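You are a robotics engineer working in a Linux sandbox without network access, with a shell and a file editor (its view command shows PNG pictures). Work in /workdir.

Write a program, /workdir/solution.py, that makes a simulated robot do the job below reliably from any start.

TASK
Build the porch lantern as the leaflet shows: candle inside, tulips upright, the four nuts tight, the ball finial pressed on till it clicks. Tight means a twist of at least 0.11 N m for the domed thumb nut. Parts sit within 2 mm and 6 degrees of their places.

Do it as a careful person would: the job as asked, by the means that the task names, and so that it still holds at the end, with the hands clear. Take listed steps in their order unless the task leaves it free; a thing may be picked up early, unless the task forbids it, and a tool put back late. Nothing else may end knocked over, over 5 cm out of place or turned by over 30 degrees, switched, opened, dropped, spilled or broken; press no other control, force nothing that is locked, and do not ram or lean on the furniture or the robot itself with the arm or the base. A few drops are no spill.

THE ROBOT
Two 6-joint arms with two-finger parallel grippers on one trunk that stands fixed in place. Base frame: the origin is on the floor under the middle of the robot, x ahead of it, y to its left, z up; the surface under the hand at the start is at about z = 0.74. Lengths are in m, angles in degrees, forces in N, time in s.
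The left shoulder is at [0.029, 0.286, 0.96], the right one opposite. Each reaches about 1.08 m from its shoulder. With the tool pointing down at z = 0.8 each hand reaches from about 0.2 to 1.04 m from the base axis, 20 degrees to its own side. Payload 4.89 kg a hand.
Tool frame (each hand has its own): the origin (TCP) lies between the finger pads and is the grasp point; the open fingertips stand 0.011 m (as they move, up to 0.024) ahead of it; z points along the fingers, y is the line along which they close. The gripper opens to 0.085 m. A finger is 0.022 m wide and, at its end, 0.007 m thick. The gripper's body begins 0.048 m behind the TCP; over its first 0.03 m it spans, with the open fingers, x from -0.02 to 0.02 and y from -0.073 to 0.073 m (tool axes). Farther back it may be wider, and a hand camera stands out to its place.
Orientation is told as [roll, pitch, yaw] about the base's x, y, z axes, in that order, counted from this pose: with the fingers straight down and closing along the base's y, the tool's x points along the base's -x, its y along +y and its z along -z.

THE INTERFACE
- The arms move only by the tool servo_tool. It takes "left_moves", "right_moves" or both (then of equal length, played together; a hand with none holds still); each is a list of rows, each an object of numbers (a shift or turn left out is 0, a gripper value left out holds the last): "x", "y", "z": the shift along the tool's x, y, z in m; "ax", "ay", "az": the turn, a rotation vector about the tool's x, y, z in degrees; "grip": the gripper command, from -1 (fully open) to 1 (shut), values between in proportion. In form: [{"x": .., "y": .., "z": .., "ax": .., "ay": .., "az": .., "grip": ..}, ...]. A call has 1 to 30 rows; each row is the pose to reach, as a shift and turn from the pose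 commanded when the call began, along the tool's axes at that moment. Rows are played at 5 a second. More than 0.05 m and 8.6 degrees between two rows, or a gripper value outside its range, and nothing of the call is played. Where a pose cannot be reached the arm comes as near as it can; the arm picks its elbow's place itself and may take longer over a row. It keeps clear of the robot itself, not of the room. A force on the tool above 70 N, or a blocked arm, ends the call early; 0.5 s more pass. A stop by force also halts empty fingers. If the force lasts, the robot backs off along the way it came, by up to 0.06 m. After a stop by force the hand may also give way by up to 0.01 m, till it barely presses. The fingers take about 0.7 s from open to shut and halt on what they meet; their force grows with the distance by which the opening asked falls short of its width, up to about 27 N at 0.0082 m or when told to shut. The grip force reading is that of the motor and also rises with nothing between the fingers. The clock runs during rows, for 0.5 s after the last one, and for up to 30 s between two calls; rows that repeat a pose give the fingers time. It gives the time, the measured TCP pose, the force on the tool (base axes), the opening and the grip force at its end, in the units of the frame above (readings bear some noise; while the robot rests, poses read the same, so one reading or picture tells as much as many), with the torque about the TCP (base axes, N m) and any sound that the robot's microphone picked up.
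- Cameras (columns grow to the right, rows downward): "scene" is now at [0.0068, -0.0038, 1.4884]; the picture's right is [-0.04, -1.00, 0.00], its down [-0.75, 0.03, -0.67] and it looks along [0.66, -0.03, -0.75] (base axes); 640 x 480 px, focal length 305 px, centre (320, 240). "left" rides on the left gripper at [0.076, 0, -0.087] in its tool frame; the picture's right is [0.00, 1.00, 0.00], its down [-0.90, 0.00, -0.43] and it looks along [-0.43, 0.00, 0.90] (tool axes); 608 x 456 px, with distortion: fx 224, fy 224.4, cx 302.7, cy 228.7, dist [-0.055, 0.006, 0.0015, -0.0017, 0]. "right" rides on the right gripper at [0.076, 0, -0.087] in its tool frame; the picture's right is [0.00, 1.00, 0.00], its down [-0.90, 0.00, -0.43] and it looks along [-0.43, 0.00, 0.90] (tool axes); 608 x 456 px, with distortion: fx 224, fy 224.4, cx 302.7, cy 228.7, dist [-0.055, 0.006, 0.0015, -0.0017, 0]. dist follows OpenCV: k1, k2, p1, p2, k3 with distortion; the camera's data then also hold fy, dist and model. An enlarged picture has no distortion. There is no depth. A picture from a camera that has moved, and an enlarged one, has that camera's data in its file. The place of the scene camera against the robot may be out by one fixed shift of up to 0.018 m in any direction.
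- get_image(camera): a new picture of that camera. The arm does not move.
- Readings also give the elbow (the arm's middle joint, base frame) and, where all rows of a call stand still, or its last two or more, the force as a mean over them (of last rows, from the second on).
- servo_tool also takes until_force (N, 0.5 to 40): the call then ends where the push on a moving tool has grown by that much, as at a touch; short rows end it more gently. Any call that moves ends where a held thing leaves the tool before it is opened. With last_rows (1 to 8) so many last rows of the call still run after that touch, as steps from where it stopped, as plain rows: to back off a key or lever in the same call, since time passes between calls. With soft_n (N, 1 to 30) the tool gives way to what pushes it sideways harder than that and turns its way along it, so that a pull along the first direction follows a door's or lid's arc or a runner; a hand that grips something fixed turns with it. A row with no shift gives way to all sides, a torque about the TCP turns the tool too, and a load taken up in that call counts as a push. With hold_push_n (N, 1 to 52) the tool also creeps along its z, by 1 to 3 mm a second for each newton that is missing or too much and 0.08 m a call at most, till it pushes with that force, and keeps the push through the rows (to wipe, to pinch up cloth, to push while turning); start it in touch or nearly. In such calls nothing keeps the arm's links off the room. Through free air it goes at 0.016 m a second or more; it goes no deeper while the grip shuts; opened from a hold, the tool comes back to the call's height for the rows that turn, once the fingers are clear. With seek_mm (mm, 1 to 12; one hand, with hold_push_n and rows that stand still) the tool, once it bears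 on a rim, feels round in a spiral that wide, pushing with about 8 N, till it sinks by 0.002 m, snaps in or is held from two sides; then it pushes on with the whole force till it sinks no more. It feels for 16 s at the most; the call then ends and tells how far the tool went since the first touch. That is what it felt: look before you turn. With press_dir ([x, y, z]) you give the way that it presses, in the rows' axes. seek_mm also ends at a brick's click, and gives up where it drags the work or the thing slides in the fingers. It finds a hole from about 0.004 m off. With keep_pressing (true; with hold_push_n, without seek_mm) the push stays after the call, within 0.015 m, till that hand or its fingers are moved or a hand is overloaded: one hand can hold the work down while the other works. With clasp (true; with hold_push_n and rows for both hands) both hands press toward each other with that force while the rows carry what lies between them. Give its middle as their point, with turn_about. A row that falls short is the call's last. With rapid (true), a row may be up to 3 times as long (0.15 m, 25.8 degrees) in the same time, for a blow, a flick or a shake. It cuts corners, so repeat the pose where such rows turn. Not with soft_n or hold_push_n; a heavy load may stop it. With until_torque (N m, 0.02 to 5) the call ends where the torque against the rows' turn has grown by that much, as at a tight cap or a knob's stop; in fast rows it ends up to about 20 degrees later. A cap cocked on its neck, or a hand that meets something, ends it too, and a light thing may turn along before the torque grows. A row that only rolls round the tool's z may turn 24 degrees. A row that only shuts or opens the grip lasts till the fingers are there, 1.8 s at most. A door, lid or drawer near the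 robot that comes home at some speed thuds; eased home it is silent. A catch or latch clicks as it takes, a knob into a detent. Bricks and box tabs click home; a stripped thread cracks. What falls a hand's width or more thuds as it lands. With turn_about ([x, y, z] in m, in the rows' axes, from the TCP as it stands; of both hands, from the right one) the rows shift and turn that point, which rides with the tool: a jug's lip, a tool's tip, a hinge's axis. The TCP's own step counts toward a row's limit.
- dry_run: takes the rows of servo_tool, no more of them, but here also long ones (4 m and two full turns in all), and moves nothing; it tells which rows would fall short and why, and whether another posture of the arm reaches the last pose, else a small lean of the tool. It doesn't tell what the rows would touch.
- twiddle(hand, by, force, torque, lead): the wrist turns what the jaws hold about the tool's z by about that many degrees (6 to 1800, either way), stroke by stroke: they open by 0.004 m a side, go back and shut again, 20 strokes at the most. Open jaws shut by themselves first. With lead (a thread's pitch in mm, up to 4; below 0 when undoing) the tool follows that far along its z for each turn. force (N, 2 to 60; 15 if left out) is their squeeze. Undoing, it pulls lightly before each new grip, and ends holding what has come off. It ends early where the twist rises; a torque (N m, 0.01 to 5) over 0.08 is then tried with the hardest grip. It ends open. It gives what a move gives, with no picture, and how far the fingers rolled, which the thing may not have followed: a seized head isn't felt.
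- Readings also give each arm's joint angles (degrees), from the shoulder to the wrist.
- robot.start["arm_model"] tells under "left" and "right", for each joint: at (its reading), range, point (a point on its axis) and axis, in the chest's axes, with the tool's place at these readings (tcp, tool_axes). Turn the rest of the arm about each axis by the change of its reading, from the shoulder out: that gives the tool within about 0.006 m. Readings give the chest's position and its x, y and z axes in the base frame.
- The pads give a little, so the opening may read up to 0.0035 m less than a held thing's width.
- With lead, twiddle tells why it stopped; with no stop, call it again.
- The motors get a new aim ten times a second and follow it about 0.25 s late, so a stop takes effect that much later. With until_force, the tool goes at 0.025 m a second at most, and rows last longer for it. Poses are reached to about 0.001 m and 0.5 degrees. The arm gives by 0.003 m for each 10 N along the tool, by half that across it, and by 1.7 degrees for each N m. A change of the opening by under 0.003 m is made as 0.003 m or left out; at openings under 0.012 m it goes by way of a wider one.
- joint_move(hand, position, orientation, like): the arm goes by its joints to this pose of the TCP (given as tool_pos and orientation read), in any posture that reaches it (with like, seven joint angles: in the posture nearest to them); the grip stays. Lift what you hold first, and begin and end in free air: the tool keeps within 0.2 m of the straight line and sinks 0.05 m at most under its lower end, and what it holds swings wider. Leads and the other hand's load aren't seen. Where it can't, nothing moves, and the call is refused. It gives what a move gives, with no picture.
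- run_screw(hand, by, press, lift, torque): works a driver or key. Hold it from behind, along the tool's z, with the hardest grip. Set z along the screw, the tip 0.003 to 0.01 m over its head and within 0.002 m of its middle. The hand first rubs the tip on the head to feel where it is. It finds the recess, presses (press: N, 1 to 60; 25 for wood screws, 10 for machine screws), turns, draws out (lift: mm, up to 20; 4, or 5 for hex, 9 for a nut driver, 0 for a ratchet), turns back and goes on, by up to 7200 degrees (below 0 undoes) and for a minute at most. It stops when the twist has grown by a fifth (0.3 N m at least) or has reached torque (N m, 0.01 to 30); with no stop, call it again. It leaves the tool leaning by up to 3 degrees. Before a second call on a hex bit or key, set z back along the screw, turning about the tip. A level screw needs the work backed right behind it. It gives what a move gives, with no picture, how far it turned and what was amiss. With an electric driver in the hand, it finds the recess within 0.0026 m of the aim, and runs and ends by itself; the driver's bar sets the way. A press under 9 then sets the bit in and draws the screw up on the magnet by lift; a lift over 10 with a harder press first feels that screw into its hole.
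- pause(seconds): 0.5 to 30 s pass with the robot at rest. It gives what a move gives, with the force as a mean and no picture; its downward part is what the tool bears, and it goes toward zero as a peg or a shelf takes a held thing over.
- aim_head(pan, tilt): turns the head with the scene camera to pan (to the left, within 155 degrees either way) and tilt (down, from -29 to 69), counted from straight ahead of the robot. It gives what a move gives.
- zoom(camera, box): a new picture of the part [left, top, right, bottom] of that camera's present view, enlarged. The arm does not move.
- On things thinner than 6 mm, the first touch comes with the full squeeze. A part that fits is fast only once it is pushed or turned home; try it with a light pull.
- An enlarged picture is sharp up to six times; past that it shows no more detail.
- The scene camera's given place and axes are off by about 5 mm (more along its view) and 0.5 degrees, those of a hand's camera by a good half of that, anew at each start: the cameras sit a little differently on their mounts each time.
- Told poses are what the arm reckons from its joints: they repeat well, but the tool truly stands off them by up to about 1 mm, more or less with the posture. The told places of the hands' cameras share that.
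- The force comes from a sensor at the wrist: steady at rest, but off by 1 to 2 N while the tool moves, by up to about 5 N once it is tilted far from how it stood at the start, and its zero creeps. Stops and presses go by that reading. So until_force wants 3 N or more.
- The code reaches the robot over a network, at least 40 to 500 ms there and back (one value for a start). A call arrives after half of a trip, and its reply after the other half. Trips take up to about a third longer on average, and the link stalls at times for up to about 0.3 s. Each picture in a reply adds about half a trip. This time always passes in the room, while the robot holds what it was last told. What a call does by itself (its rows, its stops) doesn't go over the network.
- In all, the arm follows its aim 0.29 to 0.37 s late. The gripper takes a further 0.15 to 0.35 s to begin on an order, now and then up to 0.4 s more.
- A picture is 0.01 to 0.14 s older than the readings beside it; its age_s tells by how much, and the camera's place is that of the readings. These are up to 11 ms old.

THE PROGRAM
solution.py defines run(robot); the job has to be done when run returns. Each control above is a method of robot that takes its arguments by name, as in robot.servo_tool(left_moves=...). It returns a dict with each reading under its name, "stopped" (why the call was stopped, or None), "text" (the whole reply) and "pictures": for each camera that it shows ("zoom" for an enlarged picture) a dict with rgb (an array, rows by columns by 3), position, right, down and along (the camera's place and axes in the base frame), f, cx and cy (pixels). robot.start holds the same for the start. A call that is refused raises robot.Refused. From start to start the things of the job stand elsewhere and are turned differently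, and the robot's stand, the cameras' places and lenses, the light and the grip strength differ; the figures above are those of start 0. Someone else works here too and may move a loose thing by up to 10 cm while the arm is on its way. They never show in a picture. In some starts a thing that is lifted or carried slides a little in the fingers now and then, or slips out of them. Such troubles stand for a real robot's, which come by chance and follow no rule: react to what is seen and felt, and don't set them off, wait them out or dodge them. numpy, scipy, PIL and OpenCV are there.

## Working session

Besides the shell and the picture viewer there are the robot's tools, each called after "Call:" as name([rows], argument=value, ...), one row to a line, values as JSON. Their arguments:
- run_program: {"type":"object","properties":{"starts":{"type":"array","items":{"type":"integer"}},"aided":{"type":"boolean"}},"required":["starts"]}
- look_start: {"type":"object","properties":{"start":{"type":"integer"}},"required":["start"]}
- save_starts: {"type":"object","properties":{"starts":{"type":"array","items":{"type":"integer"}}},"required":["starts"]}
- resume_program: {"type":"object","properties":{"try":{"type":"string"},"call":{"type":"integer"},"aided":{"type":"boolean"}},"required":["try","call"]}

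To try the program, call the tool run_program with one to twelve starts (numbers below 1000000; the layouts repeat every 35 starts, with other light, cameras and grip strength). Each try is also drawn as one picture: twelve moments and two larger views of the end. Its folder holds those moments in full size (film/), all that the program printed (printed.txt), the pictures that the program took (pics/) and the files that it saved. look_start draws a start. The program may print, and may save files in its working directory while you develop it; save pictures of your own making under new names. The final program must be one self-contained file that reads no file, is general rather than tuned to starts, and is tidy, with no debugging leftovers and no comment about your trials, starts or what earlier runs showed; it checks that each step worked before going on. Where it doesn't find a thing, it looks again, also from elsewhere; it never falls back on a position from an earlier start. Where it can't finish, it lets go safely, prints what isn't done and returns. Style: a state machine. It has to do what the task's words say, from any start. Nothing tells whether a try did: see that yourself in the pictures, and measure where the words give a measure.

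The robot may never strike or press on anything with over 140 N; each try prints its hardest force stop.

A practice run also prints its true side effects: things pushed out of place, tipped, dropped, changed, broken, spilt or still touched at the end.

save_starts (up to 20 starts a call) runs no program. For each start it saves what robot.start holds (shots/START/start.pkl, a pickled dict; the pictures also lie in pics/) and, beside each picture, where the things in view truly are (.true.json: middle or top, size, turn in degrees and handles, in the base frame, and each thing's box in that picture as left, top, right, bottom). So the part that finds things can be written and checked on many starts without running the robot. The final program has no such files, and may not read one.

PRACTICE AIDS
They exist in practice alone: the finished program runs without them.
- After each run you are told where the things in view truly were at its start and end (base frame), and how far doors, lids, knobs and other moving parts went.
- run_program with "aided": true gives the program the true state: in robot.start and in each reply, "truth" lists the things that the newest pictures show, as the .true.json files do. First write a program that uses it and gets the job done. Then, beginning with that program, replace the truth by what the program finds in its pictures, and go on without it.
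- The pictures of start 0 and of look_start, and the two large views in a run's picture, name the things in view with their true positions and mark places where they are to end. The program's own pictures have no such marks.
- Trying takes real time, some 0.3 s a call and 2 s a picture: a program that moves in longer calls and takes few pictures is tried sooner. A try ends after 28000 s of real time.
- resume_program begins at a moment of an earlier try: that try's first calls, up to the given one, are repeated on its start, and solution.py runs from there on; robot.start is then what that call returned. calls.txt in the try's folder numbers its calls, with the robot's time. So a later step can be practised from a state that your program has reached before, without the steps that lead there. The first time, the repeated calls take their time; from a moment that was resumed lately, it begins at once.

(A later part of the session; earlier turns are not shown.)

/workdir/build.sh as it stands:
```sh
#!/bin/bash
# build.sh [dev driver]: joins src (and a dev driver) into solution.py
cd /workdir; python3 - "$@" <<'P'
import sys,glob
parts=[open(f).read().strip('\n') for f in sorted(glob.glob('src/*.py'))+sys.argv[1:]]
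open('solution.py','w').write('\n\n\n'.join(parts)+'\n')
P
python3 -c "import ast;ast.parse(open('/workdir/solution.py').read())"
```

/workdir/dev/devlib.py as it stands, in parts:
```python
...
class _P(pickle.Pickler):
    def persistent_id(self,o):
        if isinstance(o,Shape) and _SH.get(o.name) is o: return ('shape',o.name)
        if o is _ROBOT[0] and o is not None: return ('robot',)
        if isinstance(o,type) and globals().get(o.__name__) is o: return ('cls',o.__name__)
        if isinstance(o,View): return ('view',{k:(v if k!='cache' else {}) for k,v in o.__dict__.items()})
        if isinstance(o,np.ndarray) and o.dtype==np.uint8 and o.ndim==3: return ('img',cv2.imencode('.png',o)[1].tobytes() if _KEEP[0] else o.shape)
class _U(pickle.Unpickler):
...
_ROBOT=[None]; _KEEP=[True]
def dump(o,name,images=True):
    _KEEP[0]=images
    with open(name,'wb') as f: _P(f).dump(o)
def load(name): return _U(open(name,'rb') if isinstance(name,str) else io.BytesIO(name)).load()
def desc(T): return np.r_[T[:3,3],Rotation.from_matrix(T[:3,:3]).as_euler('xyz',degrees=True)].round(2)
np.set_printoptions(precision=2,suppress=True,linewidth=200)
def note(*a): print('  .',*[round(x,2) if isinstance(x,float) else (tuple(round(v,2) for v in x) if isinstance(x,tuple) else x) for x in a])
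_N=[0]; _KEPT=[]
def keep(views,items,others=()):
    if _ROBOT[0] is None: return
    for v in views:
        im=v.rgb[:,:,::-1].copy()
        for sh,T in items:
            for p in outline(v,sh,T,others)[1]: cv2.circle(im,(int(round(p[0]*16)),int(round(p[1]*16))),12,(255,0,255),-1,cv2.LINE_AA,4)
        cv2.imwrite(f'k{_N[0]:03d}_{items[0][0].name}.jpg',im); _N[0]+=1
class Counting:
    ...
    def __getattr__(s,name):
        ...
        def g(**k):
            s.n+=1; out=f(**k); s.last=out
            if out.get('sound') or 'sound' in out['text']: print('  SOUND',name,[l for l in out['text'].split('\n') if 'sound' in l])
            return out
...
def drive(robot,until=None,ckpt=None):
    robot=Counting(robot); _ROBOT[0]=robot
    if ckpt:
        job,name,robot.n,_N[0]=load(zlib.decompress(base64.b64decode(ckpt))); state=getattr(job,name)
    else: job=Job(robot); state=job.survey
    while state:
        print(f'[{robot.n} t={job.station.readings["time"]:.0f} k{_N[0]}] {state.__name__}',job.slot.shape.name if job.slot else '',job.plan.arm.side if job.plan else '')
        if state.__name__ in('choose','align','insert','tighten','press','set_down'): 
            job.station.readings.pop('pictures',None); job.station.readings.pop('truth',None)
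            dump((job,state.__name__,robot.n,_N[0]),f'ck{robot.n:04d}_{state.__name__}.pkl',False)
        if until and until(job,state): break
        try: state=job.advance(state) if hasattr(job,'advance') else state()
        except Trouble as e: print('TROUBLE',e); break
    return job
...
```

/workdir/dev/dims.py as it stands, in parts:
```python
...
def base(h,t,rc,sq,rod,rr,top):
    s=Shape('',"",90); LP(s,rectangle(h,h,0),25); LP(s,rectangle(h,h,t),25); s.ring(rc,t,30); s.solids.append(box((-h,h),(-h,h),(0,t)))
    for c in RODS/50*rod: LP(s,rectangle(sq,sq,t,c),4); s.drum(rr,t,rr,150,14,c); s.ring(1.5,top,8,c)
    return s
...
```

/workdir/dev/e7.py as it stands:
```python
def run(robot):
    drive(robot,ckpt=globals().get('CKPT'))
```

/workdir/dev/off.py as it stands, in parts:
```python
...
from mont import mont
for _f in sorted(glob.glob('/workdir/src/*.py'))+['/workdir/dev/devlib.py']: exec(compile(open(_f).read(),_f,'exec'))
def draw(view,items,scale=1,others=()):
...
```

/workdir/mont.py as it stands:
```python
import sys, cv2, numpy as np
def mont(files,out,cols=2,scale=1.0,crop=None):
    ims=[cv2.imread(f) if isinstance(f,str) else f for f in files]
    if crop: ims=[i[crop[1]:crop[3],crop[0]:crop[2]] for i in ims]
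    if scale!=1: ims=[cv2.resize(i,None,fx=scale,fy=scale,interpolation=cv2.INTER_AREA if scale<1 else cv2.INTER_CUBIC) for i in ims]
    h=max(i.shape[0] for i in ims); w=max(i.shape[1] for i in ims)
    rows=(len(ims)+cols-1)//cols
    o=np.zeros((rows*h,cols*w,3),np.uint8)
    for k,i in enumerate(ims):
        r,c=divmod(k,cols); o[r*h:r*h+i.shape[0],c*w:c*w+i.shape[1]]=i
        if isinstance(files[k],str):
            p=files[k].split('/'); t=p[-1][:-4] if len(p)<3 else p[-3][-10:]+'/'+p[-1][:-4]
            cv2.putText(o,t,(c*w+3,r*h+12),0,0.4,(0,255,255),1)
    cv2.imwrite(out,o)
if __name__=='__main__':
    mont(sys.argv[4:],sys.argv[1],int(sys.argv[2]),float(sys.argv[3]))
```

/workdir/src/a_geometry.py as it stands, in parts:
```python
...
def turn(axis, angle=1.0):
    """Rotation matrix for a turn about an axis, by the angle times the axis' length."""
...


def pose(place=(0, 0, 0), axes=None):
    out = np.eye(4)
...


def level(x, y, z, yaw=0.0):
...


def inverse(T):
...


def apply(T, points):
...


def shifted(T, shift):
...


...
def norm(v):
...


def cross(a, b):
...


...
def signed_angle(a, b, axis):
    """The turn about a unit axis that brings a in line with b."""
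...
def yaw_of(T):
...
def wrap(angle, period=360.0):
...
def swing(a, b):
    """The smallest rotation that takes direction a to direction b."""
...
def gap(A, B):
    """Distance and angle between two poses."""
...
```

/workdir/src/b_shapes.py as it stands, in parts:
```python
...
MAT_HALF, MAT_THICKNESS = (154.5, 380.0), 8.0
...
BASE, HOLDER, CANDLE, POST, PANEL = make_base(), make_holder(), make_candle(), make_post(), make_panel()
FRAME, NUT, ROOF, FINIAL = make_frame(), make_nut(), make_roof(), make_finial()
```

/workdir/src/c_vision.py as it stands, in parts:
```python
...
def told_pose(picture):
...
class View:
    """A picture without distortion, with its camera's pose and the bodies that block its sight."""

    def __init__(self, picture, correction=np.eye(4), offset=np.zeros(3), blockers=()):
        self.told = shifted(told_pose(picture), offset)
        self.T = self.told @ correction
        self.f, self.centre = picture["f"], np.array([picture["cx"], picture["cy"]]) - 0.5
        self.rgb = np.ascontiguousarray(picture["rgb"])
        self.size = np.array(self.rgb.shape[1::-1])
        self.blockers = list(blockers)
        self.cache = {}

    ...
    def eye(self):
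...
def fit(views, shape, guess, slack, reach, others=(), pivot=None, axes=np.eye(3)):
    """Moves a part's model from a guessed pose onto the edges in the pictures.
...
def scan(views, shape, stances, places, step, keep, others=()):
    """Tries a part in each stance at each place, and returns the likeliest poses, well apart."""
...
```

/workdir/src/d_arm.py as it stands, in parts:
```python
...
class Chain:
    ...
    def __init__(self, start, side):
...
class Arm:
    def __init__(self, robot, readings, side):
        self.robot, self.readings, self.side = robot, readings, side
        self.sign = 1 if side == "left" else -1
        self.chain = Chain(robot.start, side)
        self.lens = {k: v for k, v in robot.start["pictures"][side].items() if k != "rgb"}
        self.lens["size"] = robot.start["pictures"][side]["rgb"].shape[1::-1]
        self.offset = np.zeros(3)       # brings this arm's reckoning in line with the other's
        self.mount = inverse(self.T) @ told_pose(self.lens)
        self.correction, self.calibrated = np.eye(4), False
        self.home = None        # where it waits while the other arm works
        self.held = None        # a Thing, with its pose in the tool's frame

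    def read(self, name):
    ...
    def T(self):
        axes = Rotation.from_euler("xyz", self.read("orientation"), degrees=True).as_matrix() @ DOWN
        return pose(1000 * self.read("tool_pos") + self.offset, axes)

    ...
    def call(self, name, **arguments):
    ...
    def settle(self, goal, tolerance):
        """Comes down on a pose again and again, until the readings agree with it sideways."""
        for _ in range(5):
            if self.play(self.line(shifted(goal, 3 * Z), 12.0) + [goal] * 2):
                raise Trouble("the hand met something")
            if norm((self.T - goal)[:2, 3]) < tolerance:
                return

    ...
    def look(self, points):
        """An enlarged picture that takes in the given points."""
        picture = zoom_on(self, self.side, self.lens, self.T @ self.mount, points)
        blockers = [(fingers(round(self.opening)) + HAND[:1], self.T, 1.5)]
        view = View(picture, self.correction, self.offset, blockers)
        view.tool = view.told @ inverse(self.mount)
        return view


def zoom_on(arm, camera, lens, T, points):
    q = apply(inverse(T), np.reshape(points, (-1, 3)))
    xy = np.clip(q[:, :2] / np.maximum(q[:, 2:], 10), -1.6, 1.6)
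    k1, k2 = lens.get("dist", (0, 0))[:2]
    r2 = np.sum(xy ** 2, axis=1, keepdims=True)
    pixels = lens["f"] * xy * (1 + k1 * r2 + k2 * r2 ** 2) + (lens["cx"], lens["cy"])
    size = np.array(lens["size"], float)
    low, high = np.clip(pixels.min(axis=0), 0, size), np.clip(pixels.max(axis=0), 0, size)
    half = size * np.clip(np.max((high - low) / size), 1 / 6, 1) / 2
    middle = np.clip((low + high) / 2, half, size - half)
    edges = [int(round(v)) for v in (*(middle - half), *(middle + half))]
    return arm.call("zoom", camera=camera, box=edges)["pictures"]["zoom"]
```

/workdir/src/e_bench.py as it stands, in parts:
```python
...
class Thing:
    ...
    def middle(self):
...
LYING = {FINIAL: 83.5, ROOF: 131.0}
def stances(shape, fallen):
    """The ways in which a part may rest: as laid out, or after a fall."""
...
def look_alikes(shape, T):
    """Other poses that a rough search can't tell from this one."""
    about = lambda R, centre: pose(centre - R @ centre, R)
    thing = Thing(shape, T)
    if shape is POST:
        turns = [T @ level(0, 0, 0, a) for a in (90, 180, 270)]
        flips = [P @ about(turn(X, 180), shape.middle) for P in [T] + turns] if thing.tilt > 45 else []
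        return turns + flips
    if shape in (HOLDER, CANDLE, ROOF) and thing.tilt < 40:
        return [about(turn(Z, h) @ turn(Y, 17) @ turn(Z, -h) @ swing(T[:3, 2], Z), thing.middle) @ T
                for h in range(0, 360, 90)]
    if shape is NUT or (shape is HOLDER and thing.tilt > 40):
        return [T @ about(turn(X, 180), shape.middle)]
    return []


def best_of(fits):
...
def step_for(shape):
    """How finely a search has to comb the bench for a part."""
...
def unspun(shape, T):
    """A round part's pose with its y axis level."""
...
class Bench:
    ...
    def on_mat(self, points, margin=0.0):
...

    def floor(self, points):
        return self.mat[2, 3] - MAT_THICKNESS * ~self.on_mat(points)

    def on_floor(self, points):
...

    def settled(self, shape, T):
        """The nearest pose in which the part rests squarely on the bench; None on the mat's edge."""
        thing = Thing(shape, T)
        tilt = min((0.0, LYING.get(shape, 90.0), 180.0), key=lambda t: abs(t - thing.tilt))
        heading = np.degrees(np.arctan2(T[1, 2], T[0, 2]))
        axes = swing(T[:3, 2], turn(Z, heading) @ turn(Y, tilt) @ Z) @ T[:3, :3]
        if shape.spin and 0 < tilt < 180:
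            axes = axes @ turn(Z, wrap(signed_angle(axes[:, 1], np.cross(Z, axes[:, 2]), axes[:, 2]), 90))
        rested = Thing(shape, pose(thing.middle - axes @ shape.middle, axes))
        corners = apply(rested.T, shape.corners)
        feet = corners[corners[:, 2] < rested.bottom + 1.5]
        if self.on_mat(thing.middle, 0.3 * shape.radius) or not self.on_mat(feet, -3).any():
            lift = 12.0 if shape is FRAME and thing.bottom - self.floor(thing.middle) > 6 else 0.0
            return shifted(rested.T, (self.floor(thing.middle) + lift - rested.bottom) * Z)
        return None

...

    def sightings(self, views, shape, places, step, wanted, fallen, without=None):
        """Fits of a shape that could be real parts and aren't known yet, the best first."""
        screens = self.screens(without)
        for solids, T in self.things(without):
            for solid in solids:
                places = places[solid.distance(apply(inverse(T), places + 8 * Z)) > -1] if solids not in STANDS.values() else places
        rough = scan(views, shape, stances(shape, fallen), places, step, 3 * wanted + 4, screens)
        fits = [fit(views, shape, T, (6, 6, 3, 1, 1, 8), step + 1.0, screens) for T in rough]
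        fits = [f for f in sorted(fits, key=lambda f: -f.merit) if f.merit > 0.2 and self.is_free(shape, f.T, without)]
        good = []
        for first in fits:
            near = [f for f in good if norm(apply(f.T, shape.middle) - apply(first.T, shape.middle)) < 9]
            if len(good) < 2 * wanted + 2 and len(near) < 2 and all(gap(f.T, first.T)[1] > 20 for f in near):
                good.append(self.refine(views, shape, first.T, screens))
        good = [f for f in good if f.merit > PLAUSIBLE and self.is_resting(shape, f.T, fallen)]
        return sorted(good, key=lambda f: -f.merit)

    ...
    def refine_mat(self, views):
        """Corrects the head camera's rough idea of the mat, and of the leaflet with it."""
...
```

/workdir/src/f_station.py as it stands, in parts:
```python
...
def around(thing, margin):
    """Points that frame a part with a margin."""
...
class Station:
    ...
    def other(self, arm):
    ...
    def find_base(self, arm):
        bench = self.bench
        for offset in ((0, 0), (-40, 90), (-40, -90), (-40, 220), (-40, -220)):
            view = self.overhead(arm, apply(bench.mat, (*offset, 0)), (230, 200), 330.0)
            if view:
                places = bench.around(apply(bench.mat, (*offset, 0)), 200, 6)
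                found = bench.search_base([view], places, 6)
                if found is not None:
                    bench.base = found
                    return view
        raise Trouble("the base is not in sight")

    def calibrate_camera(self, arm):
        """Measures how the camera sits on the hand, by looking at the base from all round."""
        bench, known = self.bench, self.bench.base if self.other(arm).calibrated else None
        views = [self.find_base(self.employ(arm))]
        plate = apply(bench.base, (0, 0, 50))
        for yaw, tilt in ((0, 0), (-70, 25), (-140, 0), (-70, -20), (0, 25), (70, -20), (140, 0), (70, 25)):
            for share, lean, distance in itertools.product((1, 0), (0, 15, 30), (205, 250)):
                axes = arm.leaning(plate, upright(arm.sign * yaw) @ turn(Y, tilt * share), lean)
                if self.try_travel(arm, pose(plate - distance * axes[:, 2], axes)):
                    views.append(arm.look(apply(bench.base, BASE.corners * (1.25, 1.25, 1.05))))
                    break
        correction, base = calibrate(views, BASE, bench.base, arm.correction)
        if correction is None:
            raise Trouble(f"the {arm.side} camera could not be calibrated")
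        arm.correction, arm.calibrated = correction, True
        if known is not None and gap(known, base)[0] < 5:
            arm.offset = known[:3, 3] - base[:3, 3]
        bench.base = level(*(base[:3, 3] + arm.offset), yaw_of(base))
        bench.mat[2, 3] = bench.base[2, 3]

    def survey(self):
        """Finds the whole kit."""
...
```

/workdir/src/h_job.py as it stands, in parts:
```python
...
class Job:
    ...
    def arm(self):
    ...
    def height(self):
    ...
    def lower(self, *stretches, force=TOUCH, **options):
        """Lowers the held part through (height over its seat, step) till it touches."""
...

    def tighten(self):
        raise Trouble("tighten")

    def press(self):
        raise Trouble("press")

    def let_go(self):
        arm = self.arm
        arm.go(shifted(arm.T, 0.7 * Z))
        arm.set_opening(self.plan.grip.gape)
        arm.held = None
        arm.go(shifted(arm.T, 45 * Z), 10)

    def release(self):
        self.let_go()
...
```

```bash
cd /workdir
cat > ed.py <<'P'
def sub(f,a,b):
    f='/workdir/'+f; s=open(f).read(); assert s.count(a)==1,(f,s.count(a),a); open(f,'w').write(s.replace(a,b))
def cut(f,a,b,new):
    "replaces from a up to (not including) b; b=None: to the end"
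    f='/workdir/'+f; s=open(f).read(); assert s.count(a)==1,(f,s.count(a),a); i=s.index(a); j=len(s) if b is None else s.index(b,i+1)
    open(f,'w').write(s[:i]+new+s[j:])
P
python3 - <<'P'
from ed import *
sub('src/c_vision.py','''    def __init__(self, picture, correction=np.eye(4), offset=np.zeros(3), blockers=()):
        self.told = shifted(told_pose(picture), offset)
''','''    def __init__(self, picture, told=None, correction=np.eye(4), blockers=()):
        self.told = told_pose(picture) if told is None else told
''')
f='src/d_arm.py'
sub(f,'''        self.offset = np.zeros(3)       # brings this arm's reckoning in line with the other's
''','')
sub(f,' + self.offset, axes)',', axes)')
cut(f,'        view = View(picture, self.correction, self.offset','\n\ndef zoom_on','''        tool = pose(self.T[:3, 3], told_pose(picture)[:3, :3] @ self.mount[:3, :3].T)
        view = View(picture, tool @ self.mount, self.correction, blockers)
        view.tool = tool
        return view
''')
sub(f,"+ [goal] * 2):","+ [goal] * 2):")
f='src/f_station.py'
sub(f,"        bench, known = self.bench, self.bench.base if self.other(arm).calibrated else None\n","        bench = self.bench\n")
sub(f,'''        if known is not None and gap(known, base)[0] < 5:
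            arm.offset = known[:3, 3] - base[:3, 3]
        bench.base = level(*(base[:3, 3] + arm.offset), yaw_of(base))
''','''        note("calibrated", arm.side, desc(correction), desc(base))
        bench.base = level(*base[:3, 3], yaw_of(base))
''')
f='dev/devlib.py'
cut(f,"def note(*a)","_N=[0]",'''_LOG=[]
def note(*a,lead='  .'):
    text=' '.join([lead]+[str(round(float(x),2) if isinstance(x,float) else (tuple(round(float(v),2) for v in x) if isinstance(x,tuple) else x)) for x in a])
    if _ROBOT[0] is None: print(text); return
    with open('log.txt','a') as f: f.write(text+'\\n')
def log(text):
    note(text,lead='#')
    if _ROBOT[0] is not None and not text.startswith(('found','fitted')): print(text[:150])
''')
sub(f,"print('  SOUND',name,","note('SOUND',name,")
sub(f,"        print(f'[{robot.n} t=","        note(f'[{robot.n} t=")
sub(f,"if job.plan else '')\n","if job.plan else '',lead='')\n")
sub(f,"except Trouble as e: print('TROUBLE',e); break","except Trouble as e: log(f'TROUBLE {e}'); break")
sub(f,"        cv2.imwrite(f'k{_N[0]:03d}_{items[0][0].name}.jpg',im); _N[0]+=1","        cv2.imwrite(f'k{_N[0]:03d}_{items[0][0].name}.jpg',im); dump((v,items,others),f'k{_N[0]:03d}.pkl'); _N[0]+=1")
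sub(f,"cv2.imencode('.png',o)[1].tobytes()","cv2.imencode('.jpg',o,[1,98,cv2.IMWRITE_JPEG_SAMPLING_FACTOR,cv2.IMWRITE_JPEG_SAMPLING_FACTOR_444])[1].tobytes()")
P
cut -c1-100 runs/014_start13/printed.txt | tail -3; python3 mont.py tmp/m.png 2 1 runs/014_start13/k000*
```

```text
[44 t=99 k0] locate holder right
  . measure holder [ 407.02 -428.41  731.95    0.     15.16 -138.83] 0.73 1.0 89
TROUBLE no way to take the holder
```

View /workdir/tmp/m.png

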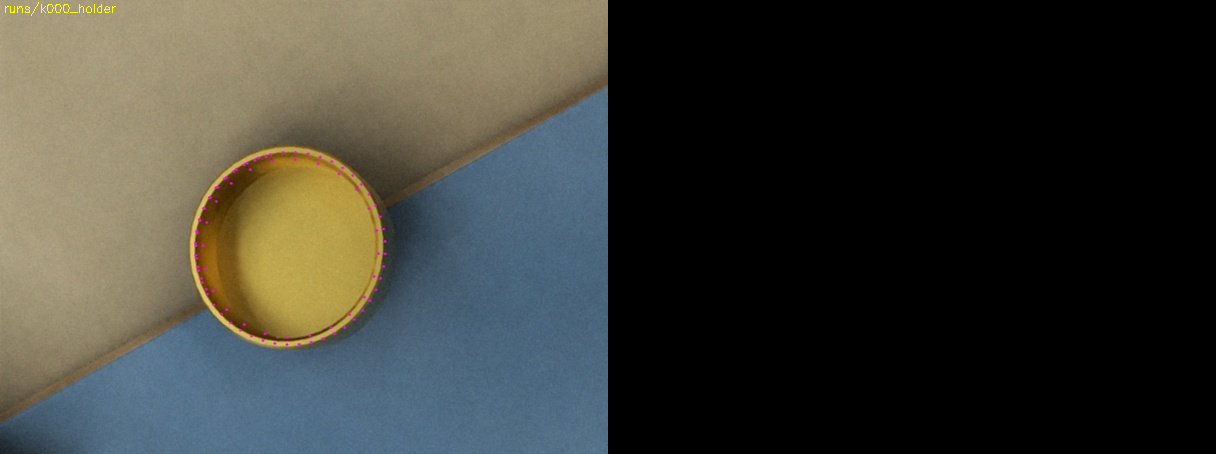

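```bash
cd /workdir && cat dev/t2.py && python3 - <<'P'
from ed import *
f='src/e_bench.py'
cut(f,'    def settled(self, shape, T):','    def sightings(','''    def rests(self, shape, T):
        """The poses near T in which a part rests squarely or leans off the mat's edge, each with its slack in tilt."""
        thing = Thing(shape, T)
        tilt = min((0.0, LYING.get(shape, 90.0), 180.0), key=lambda t: abs(t - thing.tilt))
        heading = np.degrees(np.arctan2(T[1, 2], T[0, 2]))
        axes = swing(T[:3, 2], turn(Z, heading) @ turn(Y, tilt) @ Z) @ T[:3, :3]
        if shape.spin and 0 < tilt < 180:
            axes = axes @ turn(Z, wrap(signed_angle(axes[:, 1], np.cross(Z, axes[:, 2]), axes[:, 2]), 90))

        def landed(axes, floor):
            P = pose(thing.middle - axes @ shape.middle, axes)
            return shifted(P, (floor - Thing(shape, P).bottom) * Z)

        top, corners = self.mat[2, 3], apply(landed(axes, 0), shape.corners)
        feet, out = corners[corners[:, 2] < 1.5], []
        if self.on_mat(thing.middle, -4):
            out.append((landed(axes, top + 12 * (shape is FRAME and thing.bottom > top + 6)), 0.1))
        if not self.on_mat(feet, 3).any():
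            out.append((landed(axes, top - MAT_THICKNESS), 0.1))
        local = apply(inverse(self.mat), thing.middle)
        side = int(np.argmax(np.abs(local[:2]) - MAT_HALF))
        outward = np.sign(local[side]) * self.mat[:3, side]
        beyond = (feet - self.mat[:3, 3]) @ outward - MAT_HALF[side]
        if beyond.min() < 5 and beyond.max() > max(MAT_THICKNESS, -0.6 * beyond.min()):
            lean = min(math.degrees(math.asin(MAT_THICKNESS / beyond.max())), 30.0)
            out.append((landed(turn(cross(Z, outward), lean) @ axes, top - MAT_THICKNESS), 4.0))
        return out

    def refine(self, views, shape, T, others, reach=3.0):
        """The best fit near a rough pose; resting on the bench is likelier than leaning on something else."""
        def rested(P, slack, reach):
            foot = shape.corners[np.argmin(apply(P, shape.corners)[:, 2])] if slack > 1 else None
            return fit(views, shape, P, (6, 6, 0.15, slack, slack, 10), reach, others, foot)

        def attempt(guess, reach):
            free = fit(views, shape, guess, (6, 6, 4, 3, 3, 6) if shape.radius > 55 else (6, 6, 5, 9, 9, 12), reach, others)
            free.score -= 0.1
            return best_of([free] + [rested(*rest, reach) for P in (guess, free.T) for rest in self.rests(shape, P)])

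        best = attempt(T, reach)
        if best.merit > 0.25:
            best = best_of([best] + [attempt(P, 1.0 if shape is POST else 3.0) for P in look_alikes(shape, best.T)])
        best.T = unspun(shape, best.T)
        return best

''')
sub(f,'''    if shape in (HOLDER, CANDLE, ROOF) and thing.tilt < 40:
        return [about(turn(Z, h) @ turn(Y, 17) @ turn(Z, -h) @ swing(T[:3, 2], Z), thing.middle) @ T
                for h in range(0, 360, 90)]
''','')
P
cd dev && time python3 t2.py 13 22 0 2>&1 | cut -c1-150
```

```text
from off import *
import time,json
def truth(s):
    seen={}
    for c in ('scene','left','right'):
        for t in json.load(open(f'/workdir/shots/{s}/pics/000_{c}.true.json'))['things']: seen[(t['name'],tuple(t['centre']))]=t
    return list(seen.values())
for s in map(int,sys.argv[1:]):
    S,views,cal=load(f'/workdir/runs/009_start{s}/survey.pkl'); b=S.bench
    t=time.time(); m0=b.mat.copy(); b.refine_mat(views); print('mat',desc(m0),desc(b.mat),round(time.time()-t,1))
    for sh in KIT:
        t=time.time(); f=b.search(views,sh,b.everywhere(step_for(sh),-15 if sh in (FRAME,PANEL,POST) else 80),step_for(sh),b.missing(sh))
        tr=[x for x in truth(s) if sh.name in x['name'].split()[-1]]
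        print('  ',sh.name,len(f),round(time.time()-t,1),'s',[(np.array(x['centre'])*1000).tolist()+[x['tilt']] for x in tr if not any(norm(np.array(x['centre'])*1000-y.middle)<4 for y in f)])
    mont([draw(v,[(t.shape,t.T) for t in b.loose]+[(MAT,b.mat),(BASE,b.base)],1.3) for v in views],f'/workdir/tmp/s{s}.png',2)
mat [394.87 -47.6  749.29  -0.    -0.    -0.55] [393.69 -49.72 749.25  -0.     0.    -0.77] 3.6
# found a frame at [472.8 244.8 766.2], tilt 0, merit 0.75
   frame 1 15.7 s []
# found a panel at [ 457.1 -211.1  807.1], tilt 0, merit 0.79
# found a panel at [ 366.9 -210.3  807.2], tilt 0, merit 0.78
# found a panel at [ 412.  -210.8  807.2], tilt 0, merit 0.77
# found a panel at [ 501.7 -212.1  807.1], tilt 0, merit 0.69
   panel 4 17.8 s []
# found a post at [396.7 130.7 809.1], tilt 0, merit 0.77
# found a post at [476.9 129.7 809. ], tilt 0, merit 0.76
# found a post at [476.   69.4 808.8], tilt 0, merit 0.76
# found a post at [396.   70.5 808.9], tilt 0, merit 0.70
   post 4 8.5 s []
# found a roof at [ 532.7 -424.4  780.2], tilt 0, merit 0.80
   roof 1 5.3 s []
# found a candle at [ 278.  -268.3  780.3], tilt 0, merit 0.73
   candle 1 3.5 s []
# found a holder at [ 400.9 -434.   758. ], tilt 24, merit 0.62
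   holder 1 6.4 s []
# found a finial at [ 273.5 -133.6  758.8], tilt 83, merit 0.74
   finial 1 16.0 s []
# found a nut at [246.7 202.8 757.4], tilt 90, merit 0.77
# found a nut at [343.3 186.3 757.4], tilt 90, merit 0.75
# found a nut at [281.2  38.1 757.1], tilt 90, merit 0.66
# found a nut at [222.6 -16.3 743.6], tilt 83, merit 0.63
   nut 4 15.4 s []
mat [593.76 -49.61 749.14  -0.    -0.    -0.72] [594.24 -39.   749.03  -0.    -0.     0.01] 5.1
# found a frame at [669.7 253.9 766.1], tilt 0, merit 0.83
   frame 1 8.6 s []
# found a panel at [ 569.6 -198.8  807. ], tilt 0, merit 0.79
# found a panel at [ 659.5 -198.8  807.1], tilt 0, merit 0.77
# found a panel at [ 614.5 -198.9  807.1], tilt 0, merit 0.75
# found a panel at [ 704.  -199.2  807.1], tilt 0, merit 0.67
   panel 4 13.8 s []
# found a post at [594.8 138.7 809. ], tilt 0, merit 0.79
# found a post at [675.  138.8 808.9], tilt 0, merit 0.76
# found a post at [674.5  79.  809.3], tilt 0, merit 0.75
# found a post at [594.8  78.7 809. ], tilt 0, merit 0.74
   post 4 8.7 s []
# found a roof at [ 756.7 -360.7  780.1], tilt 11, merit 0.77
   roof 1 3.3 s []
   candle 0 2.0 s [[420.0, 26.0, 776.0, 18]]
# found a holder at [ 496.2 -328.   757.8], tilt 0, merit 0.67
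   holder 1 2.6 s []
# found a finial at [ 498.3 -227.6  758.8], tilt 83, merit 0.87
   finial 1 10.7 s []
# found a nut at [548.7 134.4 757.2], tilt 90, merit 0.79
# found a nut at [457.4 269.2 757.1], tilt 90, merit 0.78
# found a nut at [668.8  16.2 757.3], tilt 90, merit 0.74
# found a nut at [ 538.9 -243.3  757.1], tilt 90, merit 0.70
   nut 4 11.7 s []
mat [646.4    6.4  749.29   0.    -0.    -0.  ] [644.86  10.54 749.19  -0.     0.    -0.17] 2.9
# found a frame at [721.1 305.2 766.3], tilt 0, merit 0.81
   frame 1 8.8 s []
# found a panel at [ 619.3 -150.1  807.2], tilt 0, merit 0.77
# found a panel at [ 709.4 -149.7  807.1], tilt 0, merit 0.74
# found a panel at [ 664.3 -149.8  807.2], tilt 0, merit 0.70
# found a panel at [ 754.1 -150.2  807.1], tilt 0, merit 0.69
   panel 4 13.2 s []
# found a post at [646.  189.9 809.1], tilt 0, merit 0.78
# found a post at [726.2 189.9 809. ], tilt 0, merit 0.73
# found a post at [645.8 129.9 809. ], tilt 0, merit 0.69
# found a post at [725.6 129.8 809. ], tilt 0, merit 0.67
   post 4 9.7 s []
# found a roof at [ 633.1 -362.   780.2], tilt 0, merit 0.71
   roof 1 2.8 s []
# found a candle at [508.   47.8 780.3], tilt 0, merit 0.68
   candle 1 1.4 s []
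# found a holder at [ 537.3 -293.2  758. ], tilt 0, merit 0.62
   holder 1 2.4 s []
# found a finial at [ 554.3 -168.9  758.9], tilt 84, merit 0.81
   finial 1 9.7 s []
# found a nut at [606.7 345.5 757.3], tilt 90, merit 0.79
# found a nut at [580.1 288.  757.3], tilt 90, merit 0.76
# found a nut at [ 494.7 -214.5  757.3], tilt 90, merit 0.74
# found a nut at [657.8  89.3 757.3], tilt 90, merit 0.70
   nut 4 11.6 s []
real	3m45.670s
user	3m43.374s
sys	0m5.596s
```

```bash
cd /workdir/dev && cat > t8.py <<'P'
from off import *
for s,sh,p in((22,CANDLE,(420,26,776)),(13,NUT,(224,-15,750))):
    S,views,cal=load(f'/workdir/runs/009_start{s}/survey.pkl'); b=S.bench; b.refine_mat(views)
    rough=scan(views,sh,stances(sh,False),b.around(np.array(p),40,step_for(sh)),step_for(sh),4)
    for T in rough:
        f=fit(views,sh,T,(6,6,3,1,1,8),step_for(sh)+1.); print('rough',apply(T,sh.middle),'->',apply(f.T,sh.middle),round(f.merit,2))
        g=fit(views,sh,f.T,(6,6,5,9,9,12),3); print('    free',apply(g.T,sh.middle),round(Thing(sh,g.T).tilt),round(g.score,2),round(g.colour,2),g.count)
        for P in(f.T,g.T):
          for Q,sl in b.rests(sh,P):
            foot = sh.corners[np.argmin(apply(Q, sh.corners)[:, 2])] if sl > 1 else None
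            h=fit(views, sh, Q, (6, 6, 0.15, sl, sl, 10), 3, (), foot); print('      rest',sl,apply(Q,sh.middle),round(Thing(sh,Q).tilt),'->',apply(h.T,sh.middle),round(Thing(sh,h.T).tilt),round(h.score,2),round(h.colour,2))
P
python3 t8.py
```

```text
rough [425.    26.   772.03] -> [428.11  26.16 781.15] 0.46
    free [427.03  26.05 781.34] 2 0.5 1.0 209
      rest 4.0 [428.11  26.16 775.91] 15 -> [425.45  25.61 774.5 ] 9 0.39 0.98
      rest 4.0 [427.03  26.05 775.82] 15 -> [425.12  25.56 774.71] 10 0.39 0.99
rough [410.    26.   772.03] -> [413.5   25.21 776.95] 0.28
    free [415.83  25.34 779.88] 5 0.34 0.98 158
      rest 0.1 [413.5   25.21 772.03] 0 -> [411.61  25.58 772.01] 0 0.25 0.95
      rest 0.1 [415.83  25.34 772.03] 0 -> [417.19  24.45 772.04] 0 0.21 0.96
      rest 4.0 [415.83  25.34 775.03] 11 -> [419.9   25.61 776.81] 20 0.68 1.0
rough [440.    26.   780.03] -> [433.17  25.87 772.87] 0.26
    free [430.86  25.63 772.7 ] 8 0.36 0.99 251
      rest 4.0 [433.17  25.87 776.42] 18 -> [432.22  25.91 775.59] 14 0.23 0.9
      rest 4.0 [430.86  25.63 776.18] 17 -> [428.87  25.69 775.6 ] 14 0.25 0.96
rough [395.    21.   772.03] -> [392.07  22.05 771.3 ] 0.27
    free [389.37  22.07 774.28] 11 0.31 1.0 42
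      rest 0.1 [392.07  22.05 772.03] 0 -> [392.38  22.2  772.03] 0 0.27 1.0
      rest 0.1 [389.37  22.07 772.03] 0 -> [392.35  22.13 772.03] 0 0.27 1.0
rough [226.   -16.   749.35] -> [222.95 -16.34 744.26] 0.7
    free [222.66 -16.36 743.66] 83 0.73 1.0 172
      rest 0.1 [222.95 -16.34 749.35] 90 -> [224.64 -15.87 749.3 ] 90 0.61 1.0
      rest 0.1 [222.66 -16.36 749.35] 90 -> [224.64 -15.81 749.3 ] 90 0.61 1.0
rough [226.  -19.  750.7] -> [227.18 -18.66 754.12] 0.5
    free [226.18 -18.9  754.57] 14 0.53 1.0 179
      rest 0.1 [227.18 -18.66 750.7 ] 0 -> [225.78 -18.97 750.76] 0 0.45 1.0
      rest 4.0 [227.18 -18.66 753.11] 23 -> [228.05 -18.52 753.  ] 22 0.46 0.9
      rest 0.1 [226.18 -18.9  750.7 ] 0 -> [225.78 -18.98 750.76] 0 0.45 1.0
rough [226.   -19.   749.35] -> [224.52 -19.41 749.67] 0.58
    free [223.74 -18.03 746.93] 102 0.62 1.0 166
      rest 0.1 [224.52 -19.41 749.35] 90 -> [224.44 -19.58 749.36] 90 0.57 0.99
      rest 0.1 [223.74 -18.03 749.35] 90 -> [224.43 -19.54 749.36] 90 0.57 0.99
rough [217.   -19.   749.35] -> [216.07 -18.57 747.13] 0.3
    free [215.96 -18.59 747.47] 85 0.32 0.68 173
      rest 0.1 [216.07 -18.57 749.35] 90 -> [216.69 -18.7  749.31] 90 0.27 0.68
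      rest 0.1 [215.96 -18.59 749.35] 90 -> [216.3  -18.62 749.32] 90 0.27 0.67
```

```bash
cd /workdir && python3 - <<'P'
from ed import *
f='src/e_bench.py'
sub(f,'''            free.score -= 0.1
''','''            corners = apply(free.T, shape.corners)
            free.score -= 0.1 if np.min(corners[:, 2] - self.floor(corners, 3)) > -2.5 else 0.3
''')
sub(f,'''    def floor(self, points):
        return self.mat[2, 3] - MAT_THICKNESS * ~self.on_mat(points)
''','''    def floor(self, points, margin=0.0):
        return self.mat[2, 3] - MAT_THICKNESS * ~self.on_mat(points, margin)
''')
sub(f,'''        if beyond.min() < 5 and beyond.max() > max(MAT_THICKNESS, -0.6 * beyond.min()):
            lean = min(math.degrees(math.asin(MAT_THICKNESS / beyond.max())), 30.0)
            out.append((landed(turn(cross(Z, outward), lean) @ axes, top - MAT_THICKNESS), 4.0))
''','''        if beyond.min() < 10 and beyond.max() > max(MAT_THICKNESS, -0.4 * beyond.min()):
            lean = min(math.degrees(math.asin(MAT_THICKNESS / beyond.max())), 30.0)
            P = landed(turn(cross(Z, outward), lean) @ axes, top - MAT_THICKNESS)
            crown = (T - P)[:3, 2] * shape.middle[2] * (1, 1, 0)
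            out += [(shifted(P, side * crown), 4.0) for side in ((0, 1, -1) if norm(crown) > 2 else (0,))]
''')
P
cd dev; sed -i 's/for sh in KIT:/for sh in (ROOF,CANDLE,HOLDER,FINIAL,NUT):/' t2.py; (python3 t2.py 13 22 2>&1 | cut -c1-150 > ../tmp/a.txt &  python3 t2.py 2 4 2>&1 | cut -c1-150 > ../tmp/b.txt; wait); cat ../tmp/a.txt ../tmp/b.txt | grep -v "^mat"
```

```text
# found a roof at [ 532.7 -424.4  780.2], tilt 0, merit 0.80
   roof 1 5.7 s []
# found a candle at [ 278.  -268.3  780.3], tilt 0, merit 0.73
   candle 1 1.5 s []
# found a holder at [ 400.6 -433.6  758.8], tilt 26, merit 0.64
   holder 1 3.6 s []
# found a finial at [ 273.5 -133.6  758.8], tilt 83, merit 0.74
   finial 1 10.8 s []
# found a nut at [246.7 202.8 757.4], tilt 90, merit 0.77
# found a nut at [343.3 186.3 757.4], tilt 90, merit 0.75
# found a nut at [281.2  38.1 757.1], tilt 90, merit 0.66
# found a nut at [224.6 -15.9 749.3], tilt 90, merit 0.61
   nut 4 9.5 s []
# found a roof at [ 756.7 -360.7  780.1], tilt 11, merit 0.77
   roof 1 6.7 s []
# found a candle at [419.9  25.6 776.8], tilt 20, merit 0.68
   candle 1 2.7 s []
# found a holder at [ 496.2 -328.   757.8], tilt 0, merit 0.67
   holder 1 2.8 s []
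# found a finial at [ 498.3 -227.6  758.8], tilt 83, merit 0.87
   finial 1 8.8 s []
# found a nut at [548.7 134.4 757.2], tilt 90, merit 0.79
# found a nut at [457.4 269.2 757.1], tilt 90, merit 0.78
# found a nut at [668.8  16.2 757.3], tilt 90, merit 0.74
# found a nut at [ 538.9 -243.3  757.1], tilt 90, merit 0.70
   nut 4 10.4 s []
# found a roof at [ 580.2 -362.8  780.5], tilt 0, merit 0.75
   roof 1 5.0 s []
# found a candle at [ 289.2 -243.2  780.6], tilt 0, merit 0.74
   candle 1 1.5 s []
# found a holder at [ 398.5 -377.5  758.3], tilt 0, merit 0.68
   holder 1 3.2 s []
# found a finial at [573.  -78.3 759.1], tilt 83, merit 0.70
   finial 1 11.4 s []
# found a nut at [295.5 273.  757.5], tilt 90, merit 0.75
# found a nut at [312.7 195.5 757.5], tilt 90, merit 0.74
# found a nut at [612.9 212.7 749.4], tilt 89, merit 0.72
# found a nut at [389.4  71.5 757.5], tilt 90, merit 0.68
   nut 4 12.7 s []
# found a roof at [ 564.7 -346.5  780.3], tilt 0, merit 0.76
   roof 1 4.8 s []
# found a candle at [ 380.3 -282.5  780.4], tilt 0, merit 0.74
   candle 1 2.6 s []
# found a holder at [ 654.5 -380.2  755.8], tilt 17, merit 0.66
   holder 1 4.7 s [[658.0, -382.0, 755.0, 17]]
# found a finial at [433.7 -96.2 759.1], tilt 83, merit 0.62
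   finial 1 9.6 s []
# found a nut at [426.6 203.7 757.4], tilt 90, merit 0.77
# found a nut at [388.8 287.9 757.4], tilt 90, merit 0.75
# found a nut at [382.6  47.4 757.5], tilt 90, merit 0.66
# found a nut at [617.   61.7 757.5], tilt 90, merit 0.64
   nut 4 9.6 s []
```

```bash
cd /workdir && python3 - <<'P'
from ed import *
f='src/h_job.py'
cut(f,'    def tighten(self):','    def let_go','''    def tighten(self):
        arm = self.arm
        for _ in range(5):
            reply = arm.call("twiddle", hand=arm.side, by=1800, force=15, torque=0.16, lead=0.8)
            note("twiddle", self.height(), reply["stopped"], {k: v for k, v in reply.items() if k not in ("text", "truth") and not k.startswith(("left", "right", "chest"))}, reply["text"][:300])
            if reply["stopped"]:
                break
        return self.release

    def press(self):
        self.lower((-8, 0.6), force=35)
        return self.release

''')
P
./build.sh dev/devlib.py dev/e7.py
```

```text
(no output)
```

Call:
run_program(starts=[22,4,13], aided=true)

```text
start 22: the program ran to its end; ended at 274 s after 122 calls; force stops 0; side effects: fl post0 is still touched; picture: runs/015_start22/film.png
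truly, at the start (base frame, m): lantern base middle [0.554, -0.05, 0.828], turned 180.0 degrees; candle holder middle [0.497, -0.33, 0.758], turned 162.0 degrees; battery candle middle [0.42, 0.026, 0.776], turned 110.0 degrees; grooved corner post middle [0.595, 0.08, 0.809], turned -90.0 degrees; tulip panel middle [0.57, -0.2, 0.807], turned -90.0 degrees; grooved corner post middle [0.675, 0.08, 0.809], turned -90.0 degrees; tulip panel middle [0.615, -0.2, 0.807], turned -90.0 degrees; grooved corner post middle [0.595, 0.14, 0.809], turned 0.0 degrees; tulip panel middle [0.66, -0.2, 0.807], turned -90.0 degrees; grooved corner post middle [0.675, 0.14, 0.809], turned 0.0 degrees; tulip panel middle [0.705, -0.2, 0.807], turned -90.0 degrees; lantern top frame middle [0.67, 0.255, 0.766], turned -90.0 degrees; lantern roof middle [0.758, -0.362, 0.779], turned -41.0 degrees; domed thumb nut middle [0.538, -0.245, 0.756], turned -53.0 degrees; domed thumb nut middle [0.669, 0.018, 0.756], turned 45.0 degrees; domed thumb nut middle [0.548, 0.136, 0.756], turned 80.0 degrees
truly, at the end (base frame, m): lantern base middle [0.554, -0.05, 0.828], turned 180.0 degrees; candle holder middle [0.554, -0.05, 0.776], turned 179.0 degrees; battery candle middle [0.554, -0.05, 0.801], turned 126.0 degrees; grooved corner post middle [0.604, 0.001, 0.965], turned 179.0 degrees; tulip panel middle [0.57, -0.2, 0.807], turned -90.0 degrees; grooved corner post middle [0.675, 0.08, 0.809], turned -90.0 degrees; tulip panel middle [0.615, -0.2, 0.807], turned -90.0 degrees; grooved corner post middle [0.595, 0.14, 0.809], turned 0.0 degrees; tulip panel middle [0.66, -0.2, 0.807], turned -90.0 degrees; grooved corner post middle [0.675, 0.14, 0.809], turned 0.0 degrees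; tulip panel middle [0.705, -0.2, 0.807], turned -90.0 degrees; lantern top frame middle [0.67, 0.255, 0.766], turned -90.0 degrees; lantern roof middle [0.758, -0.362, 0.779], turned -40.0 degrees; domed thumb nut middle [0.538, -0.245, 0.756], turned -53.0 degrees; domed thumb nut middle [0.669, 0.018, 0.756], turned 45.0 degrees; domed thumb nut middle [0.548, 0.136, 0.756], turned 80.0 degrees
TROUBLE the post stuck 142.6 mm over its seat

start 4: the program ran to its end; ended at 341 s after 150 calls; force stops 0; side effects: fl post2 is still touched; picture: runs/015_start4/film.png
truly, at the start (base frame, m): lantern base middle [0.552, -0.043, 0.828], turned 80.0 degrees; candle holder middle [0.658, -0.382, 0.755], turned 162.0 degrees; battery candle middle [0.382, -0.283, 0.78], turned -175.0 degrees; grooved corner post middle [0.488, 0.095, 0.809], turned -90.0 degrees; tulip panel middle [0.464, -0.185, 0.807], turned -90.0 degrees; grooved corner post middle [0.568, 0.096, 0.809], turned -90.0 degrees; tulip panel middle [0.509, -0.185, 0.807], turned -90.0 degrees; grooved corner post middle [0.488, 0.155, 0.809], turned 0.0 degrees; tulip panel middle [0.554, -0.184, 0.807], turned -90.0 degrees; grooved corner post middle [0.568, 0.156, 0.809], turned 0.0 degrees; tulip panel middle [0.599, -0.184, 0.807], turned -90.0 degrees; lantern top frame middle [0.563, 0.271, 0.766], turned -90.0 degrees; lantern roof middle [0.566, -0.347, 0.78], turned 19.0 degrees; domed thumb nut middle [0.388, 0.288, 0.756], turned -82.0 degrees; domed thumb nut middle [0.383, 0.047, 0.756], turned -127.0 degrees; domed thumb nut middle [0.614, 0.062, 0.756], turned 90.0 degrees
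truly, at the end (base frame, m): lantern base middle [0.551, -0.044, 0.828], turned 79.0 degrees; candle holder middle [0.55, -0.044, 0.776], turned 169.0 degrees; battery candle middle [0.55, -0.043, 0.801], turned -170.0 degrees; grooved corner post middle [0.609, -0.004, 0.827], turned 169.0 degrees; tulip panel middle [0.464, -0.185, 0.807], turned -90.0 degrees; grooved corner post middle [0.568, 0.096, 0.809], turned -90.0 degrees; tulip panel middle [0.509, -0.184, 0.807], turned -90.0 degrees; grooved corner post middle [0.59, -0.102, 0.858], turned 80.0 degrees; tulip panel middle [0.554, -0.184, 0.807], turned -90.0 degrees; grooved corner post middle [0.568, 0.156, 0.809], turned 0.0 degrees; tulip panel middle [0.599, -0.184, 0.807], turned -90.0 degrees; lantern top frame middle [0.563, 0.271, 0.766], turned -90.0 degrees; lantern roof middle [0.566, -0.347, 0.78], turned 19.0 degrees; domed thumb nut middle [0.388, 0.288, 0.756], turned -82.0 degrees; domed thumb nut middle [0.383, 0.047, 0.756], turned -127.0 degrees; domed thumb nut middle [0.614, 0.062, 0.756], turned 90.0 degrees
TROUBLE the post stuck 28.9 mm over its seat

start 13: the program ran to its end; ended at 140 s after 49 calls; force stops 0; side effects: none; picture: runs/015_start13/film.png
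truly, at the start (base frame, m): lantern base middle [0.421, -0.051, 0.828], turned -114.0 degrees; candle holder middle [0.402, -0.434, 0.757], turned 3.0 degrees; battery candle middle [0.278, -0.267, 0.78], turned -5.0 degrees; grooved corner post middle [0.396, 0.07, 0.809], turned -91.0 degrees; tulip panel middle [0.367, -0.209, 0.807], turned -91.0 degrees; grooved corner post middle [0.476, 0.069, 0.809], turned -91.0 degrees; tulip panel middle [0.412, -0.21, 0.807], turned -91.0 degrees; grooved corner post middle [0.396, 0.13, 0.809], turned -1.0 degrees; tulip panel middle [0.457, -0.211, 0.807], turned -91.0 degrees; grooved corner post middle [0.476, 0.129, 0.809], turned -1.0 degrees; tulip panel middle [0.502, -0.211, 0.807], turned -91.0 degrees; lantern top frame middle [0.473, 0.244, 0.766], turned -91.0 degrees; lantern roof middle [0.533, -0.423, 0.78], turned 33.0 degrees; domed thumb nut middle [0.282, 0.038, 0.756], turned 73.0 degrees; domed thumb nut middle [0.246, 0.203, 0.756], turned 24.0 degrees; domed thumb nut middle [0.344, 0.185, 0.756], turned 60.0 degrees
truly, at the end (base frame, m): lantern base middle [0.421, -0.051, 0.828], turned -114.0 degrees; candle holder middle [0.372, -0.498, 0.749], turned -4.0 degrees; battery candle middle [0.278, -0.267, 0.78], turned -5.0 degrees; grooved corner post middle [0.396, 0.07, 0.809], turned -91.0 degrees; tulip panel middle [0.367, -0.209, 0.807], turned -91.0 degrees; grooved corner post middle [0.476, 0.069, 0.809], turned -91.0 degrees; tulip panel middle [0.412, -0.21, 0.807], turned -91.0 degrees; grooved corner post middle [0.396, 0.13, 0.809], turned -1.0 degrees; tulip panel middle [0.457, -0.211, 0.807], turned -91.0 degrees; grooved corner post middle [0.476, 0.129, 0.809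], turned -1.0 degrees; tulip panel middle [0.502, -0.211, 0.807], turned -91.0 degrees; lantern top frame middle [0.473, 0.244, 0.766], turned -91.0 degrees; lantern roof middle [0.533, -0.423, 0.78], turned 33.0 degrees; domed thumb nut middle [0.282, 0.038, 0.756], turned 73.0 degrees; domed thumb nut middle [0.246, 0.203, 0.756], turned 24.0 degrees; domed thumb nut middle [0.344, 0.185, 0.756], turned 60.0 degrees
TROUBLE the holder is not where it was
```

```bash
cd /workdir && for s in 22 4; do grep -E "calibrated" runs/015_start$s/log.txt; grep -v "^#" runs/015_start$s/log.txt | grep -A70 -m1 "grasp post" | grep -E "held|lantern|lower|\. grasp|\. align" | cut -c1-110; done; tail -6 runs/015_start13/log.txt | cut -c1-130
```

```text
  . calibrated left [ 3.11 -0.24 -3.62 -0.12  0.05  0.08] [553.85 -50.36 749.15  -0.01   0.03  -0.32]
  . calibrated right [-1.98  1.46  4.35 -0.02 -0.08  0.01] [553.87 -50.25 748.94  -0.01   0.05  -0.28]
  . grasp 22.1 21.7 [-0.5  0.   0.2] [ 0.    0.05 -0.14  0.13 -0.05  0.04]
  . held [-1.72 -0.08  4.2  -0.01  1.57  0.19] 0.61 0.92 84
  . held [-1.15  0.07  1.63  0.11  0.32  0.03] 0.57 0.92 84
  . lantern [-0.21  0.    0.04  0.   -0.   -0.06] 0.82 0.81 609
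  . align 0.85 0.17
  . lower True 134.72 [-1.   1.6  0.4] [ 0.09 -0.1   0.01]
  . held [-0.55  0.24  0.52  0.25  0.72 -0.46] 0.58 0.91 84
  . lantern [-0.15 -0.4   0.07  0.   -0.01 -0.07] 0.81 0.81 601
  . align 1.26 0.76
  . lower True 144.23 [-0.7 -0.8 -0.3] [ 0.14 -0.09  0.01]
  . held [-0.5  -0.19  0.58 -0.14  0.43  0.16] 0.56 0.91 85
  . lantern [ 0.07  0.15  0.09  0.   -0.01 -0.02] 0.8 0.8 599
  . align 1.03 0.51
  . lower True 144.92 [-0.8 -0.2 -0.1] [ 0.02 -0.13  0.01]
  . held [-0.1   0.09  0.26  0.05  0.02 -0.1 ] 0.55 0.9 85
  . lantern [-0.15 -0.    0.08  0.   -0.01  0.02] 0.8 0.81 603
  . align 0.4 0.12
  . lower True 142.61 [-0.9  1.2 -0.4] [ 0.05 -0.1   0.01]
  . calibrated left [ 4.73 -4.03  2.71  0.15  0.28 -0.15] [551.51 -43.32 749.17   0.25  -0.12  80.28]
  . calibrated right [-2.35  4.51  1.58  0.23  0.19 -0.03] [551.88 -43.18 749.17   0.09  -0.09  80.12]
  . grasp 22.1 21.7 [-0.3 -0.3  0.1] [-0.19  0.17  0.2   0.01 -0.03  0.39]
  . held [-1.46 -0.41  1.35 -0.16  0.35  0.5 ] 0.87 0.94 83
  . held [-0.73  0.01  0.71  0.05  0.2  -0.13] 0.87 0.98 75
  . lantern [-0.38  0.47 -0.08  0.   -0.03  0.23] 0.78 0.83 608
  . align 1.45 0.35
  . lower True -2.28 [-0.2 -0.9  1.2] [-0.02 -0.01  0.01]
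  . grasp 22.1 21.7 [-0.2  0.6  0.9] [ 0.15 -0.31  0.34  0.27  0.07 -0.29]
  . held [-1.58 -1.16  1.96 -0.43  0.41 -0.05] 0.87 0.97 84
  . held [ 0.28 -0.14 -0.39 -0.1  -0.14 -0.03] 0.91 0.88 72
  . lantern [ 0.51 -0.22 -0.21  0.02 -0.01  0.4 ] 0.74 0.85 550
  . align 1.56 0.82
  . lower True 126.87 [0.4 0.3 0.6] [ 0.01 -0.07  0.01]
  . held [ 0.24  0.08 -0.12  0.2  -0.46 -0.21] 0.91 0.91 72
  . lantern [-0.05  0.09 -0.21  0.02 -0.01 -0.17] 0.73 0.84 542
  . align 0.61 0.27
  . lower True 137.0 [0.1 0.4 0.8] [-0.09 -0.21  0.  ]
  . held [ 0.13  0.04 -0.08  0.14 -0.26 -0.1 ] 0.91 0.91 72
  . lantern [ 0.31 -0.28 -0.18  0.02 -0.01  0.03] 0.74 0.85 532
  . align 1.6 0.46
  . lower True 7.48 [ 0.5 -1.7 -1.1] [ 0.01 -0.02  0.  ]
  . held [ 0.05  0.04 -0.06  0.09 -0.03 -0.01] 0.9 0.89 72
  . lantern [-1.02  1.21 -0.2   0.02 -0.01 -0.95] 0.73 0.85 544
  . align 2.03 0.72
  . lower True 28.93 [ 0.5 -1.6  0.8] [-0.01 -0.02  0.01]
# found a nut at [281.   38.3 756.9], tilt 90, merit 0.73
 [44 t=97 k0] choose  
 [44 t=97 k0] locate holder right
  . measure holder [ 401.39 -430.33  749.9     0.     24.49  -89.87] 0.85 0.97 106
  . measure holder [ 401.41 -430.32  749.96    0.     24.54  -90.22] 0.44 0.49 210
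# TROUBLE the holder is not where it was
```

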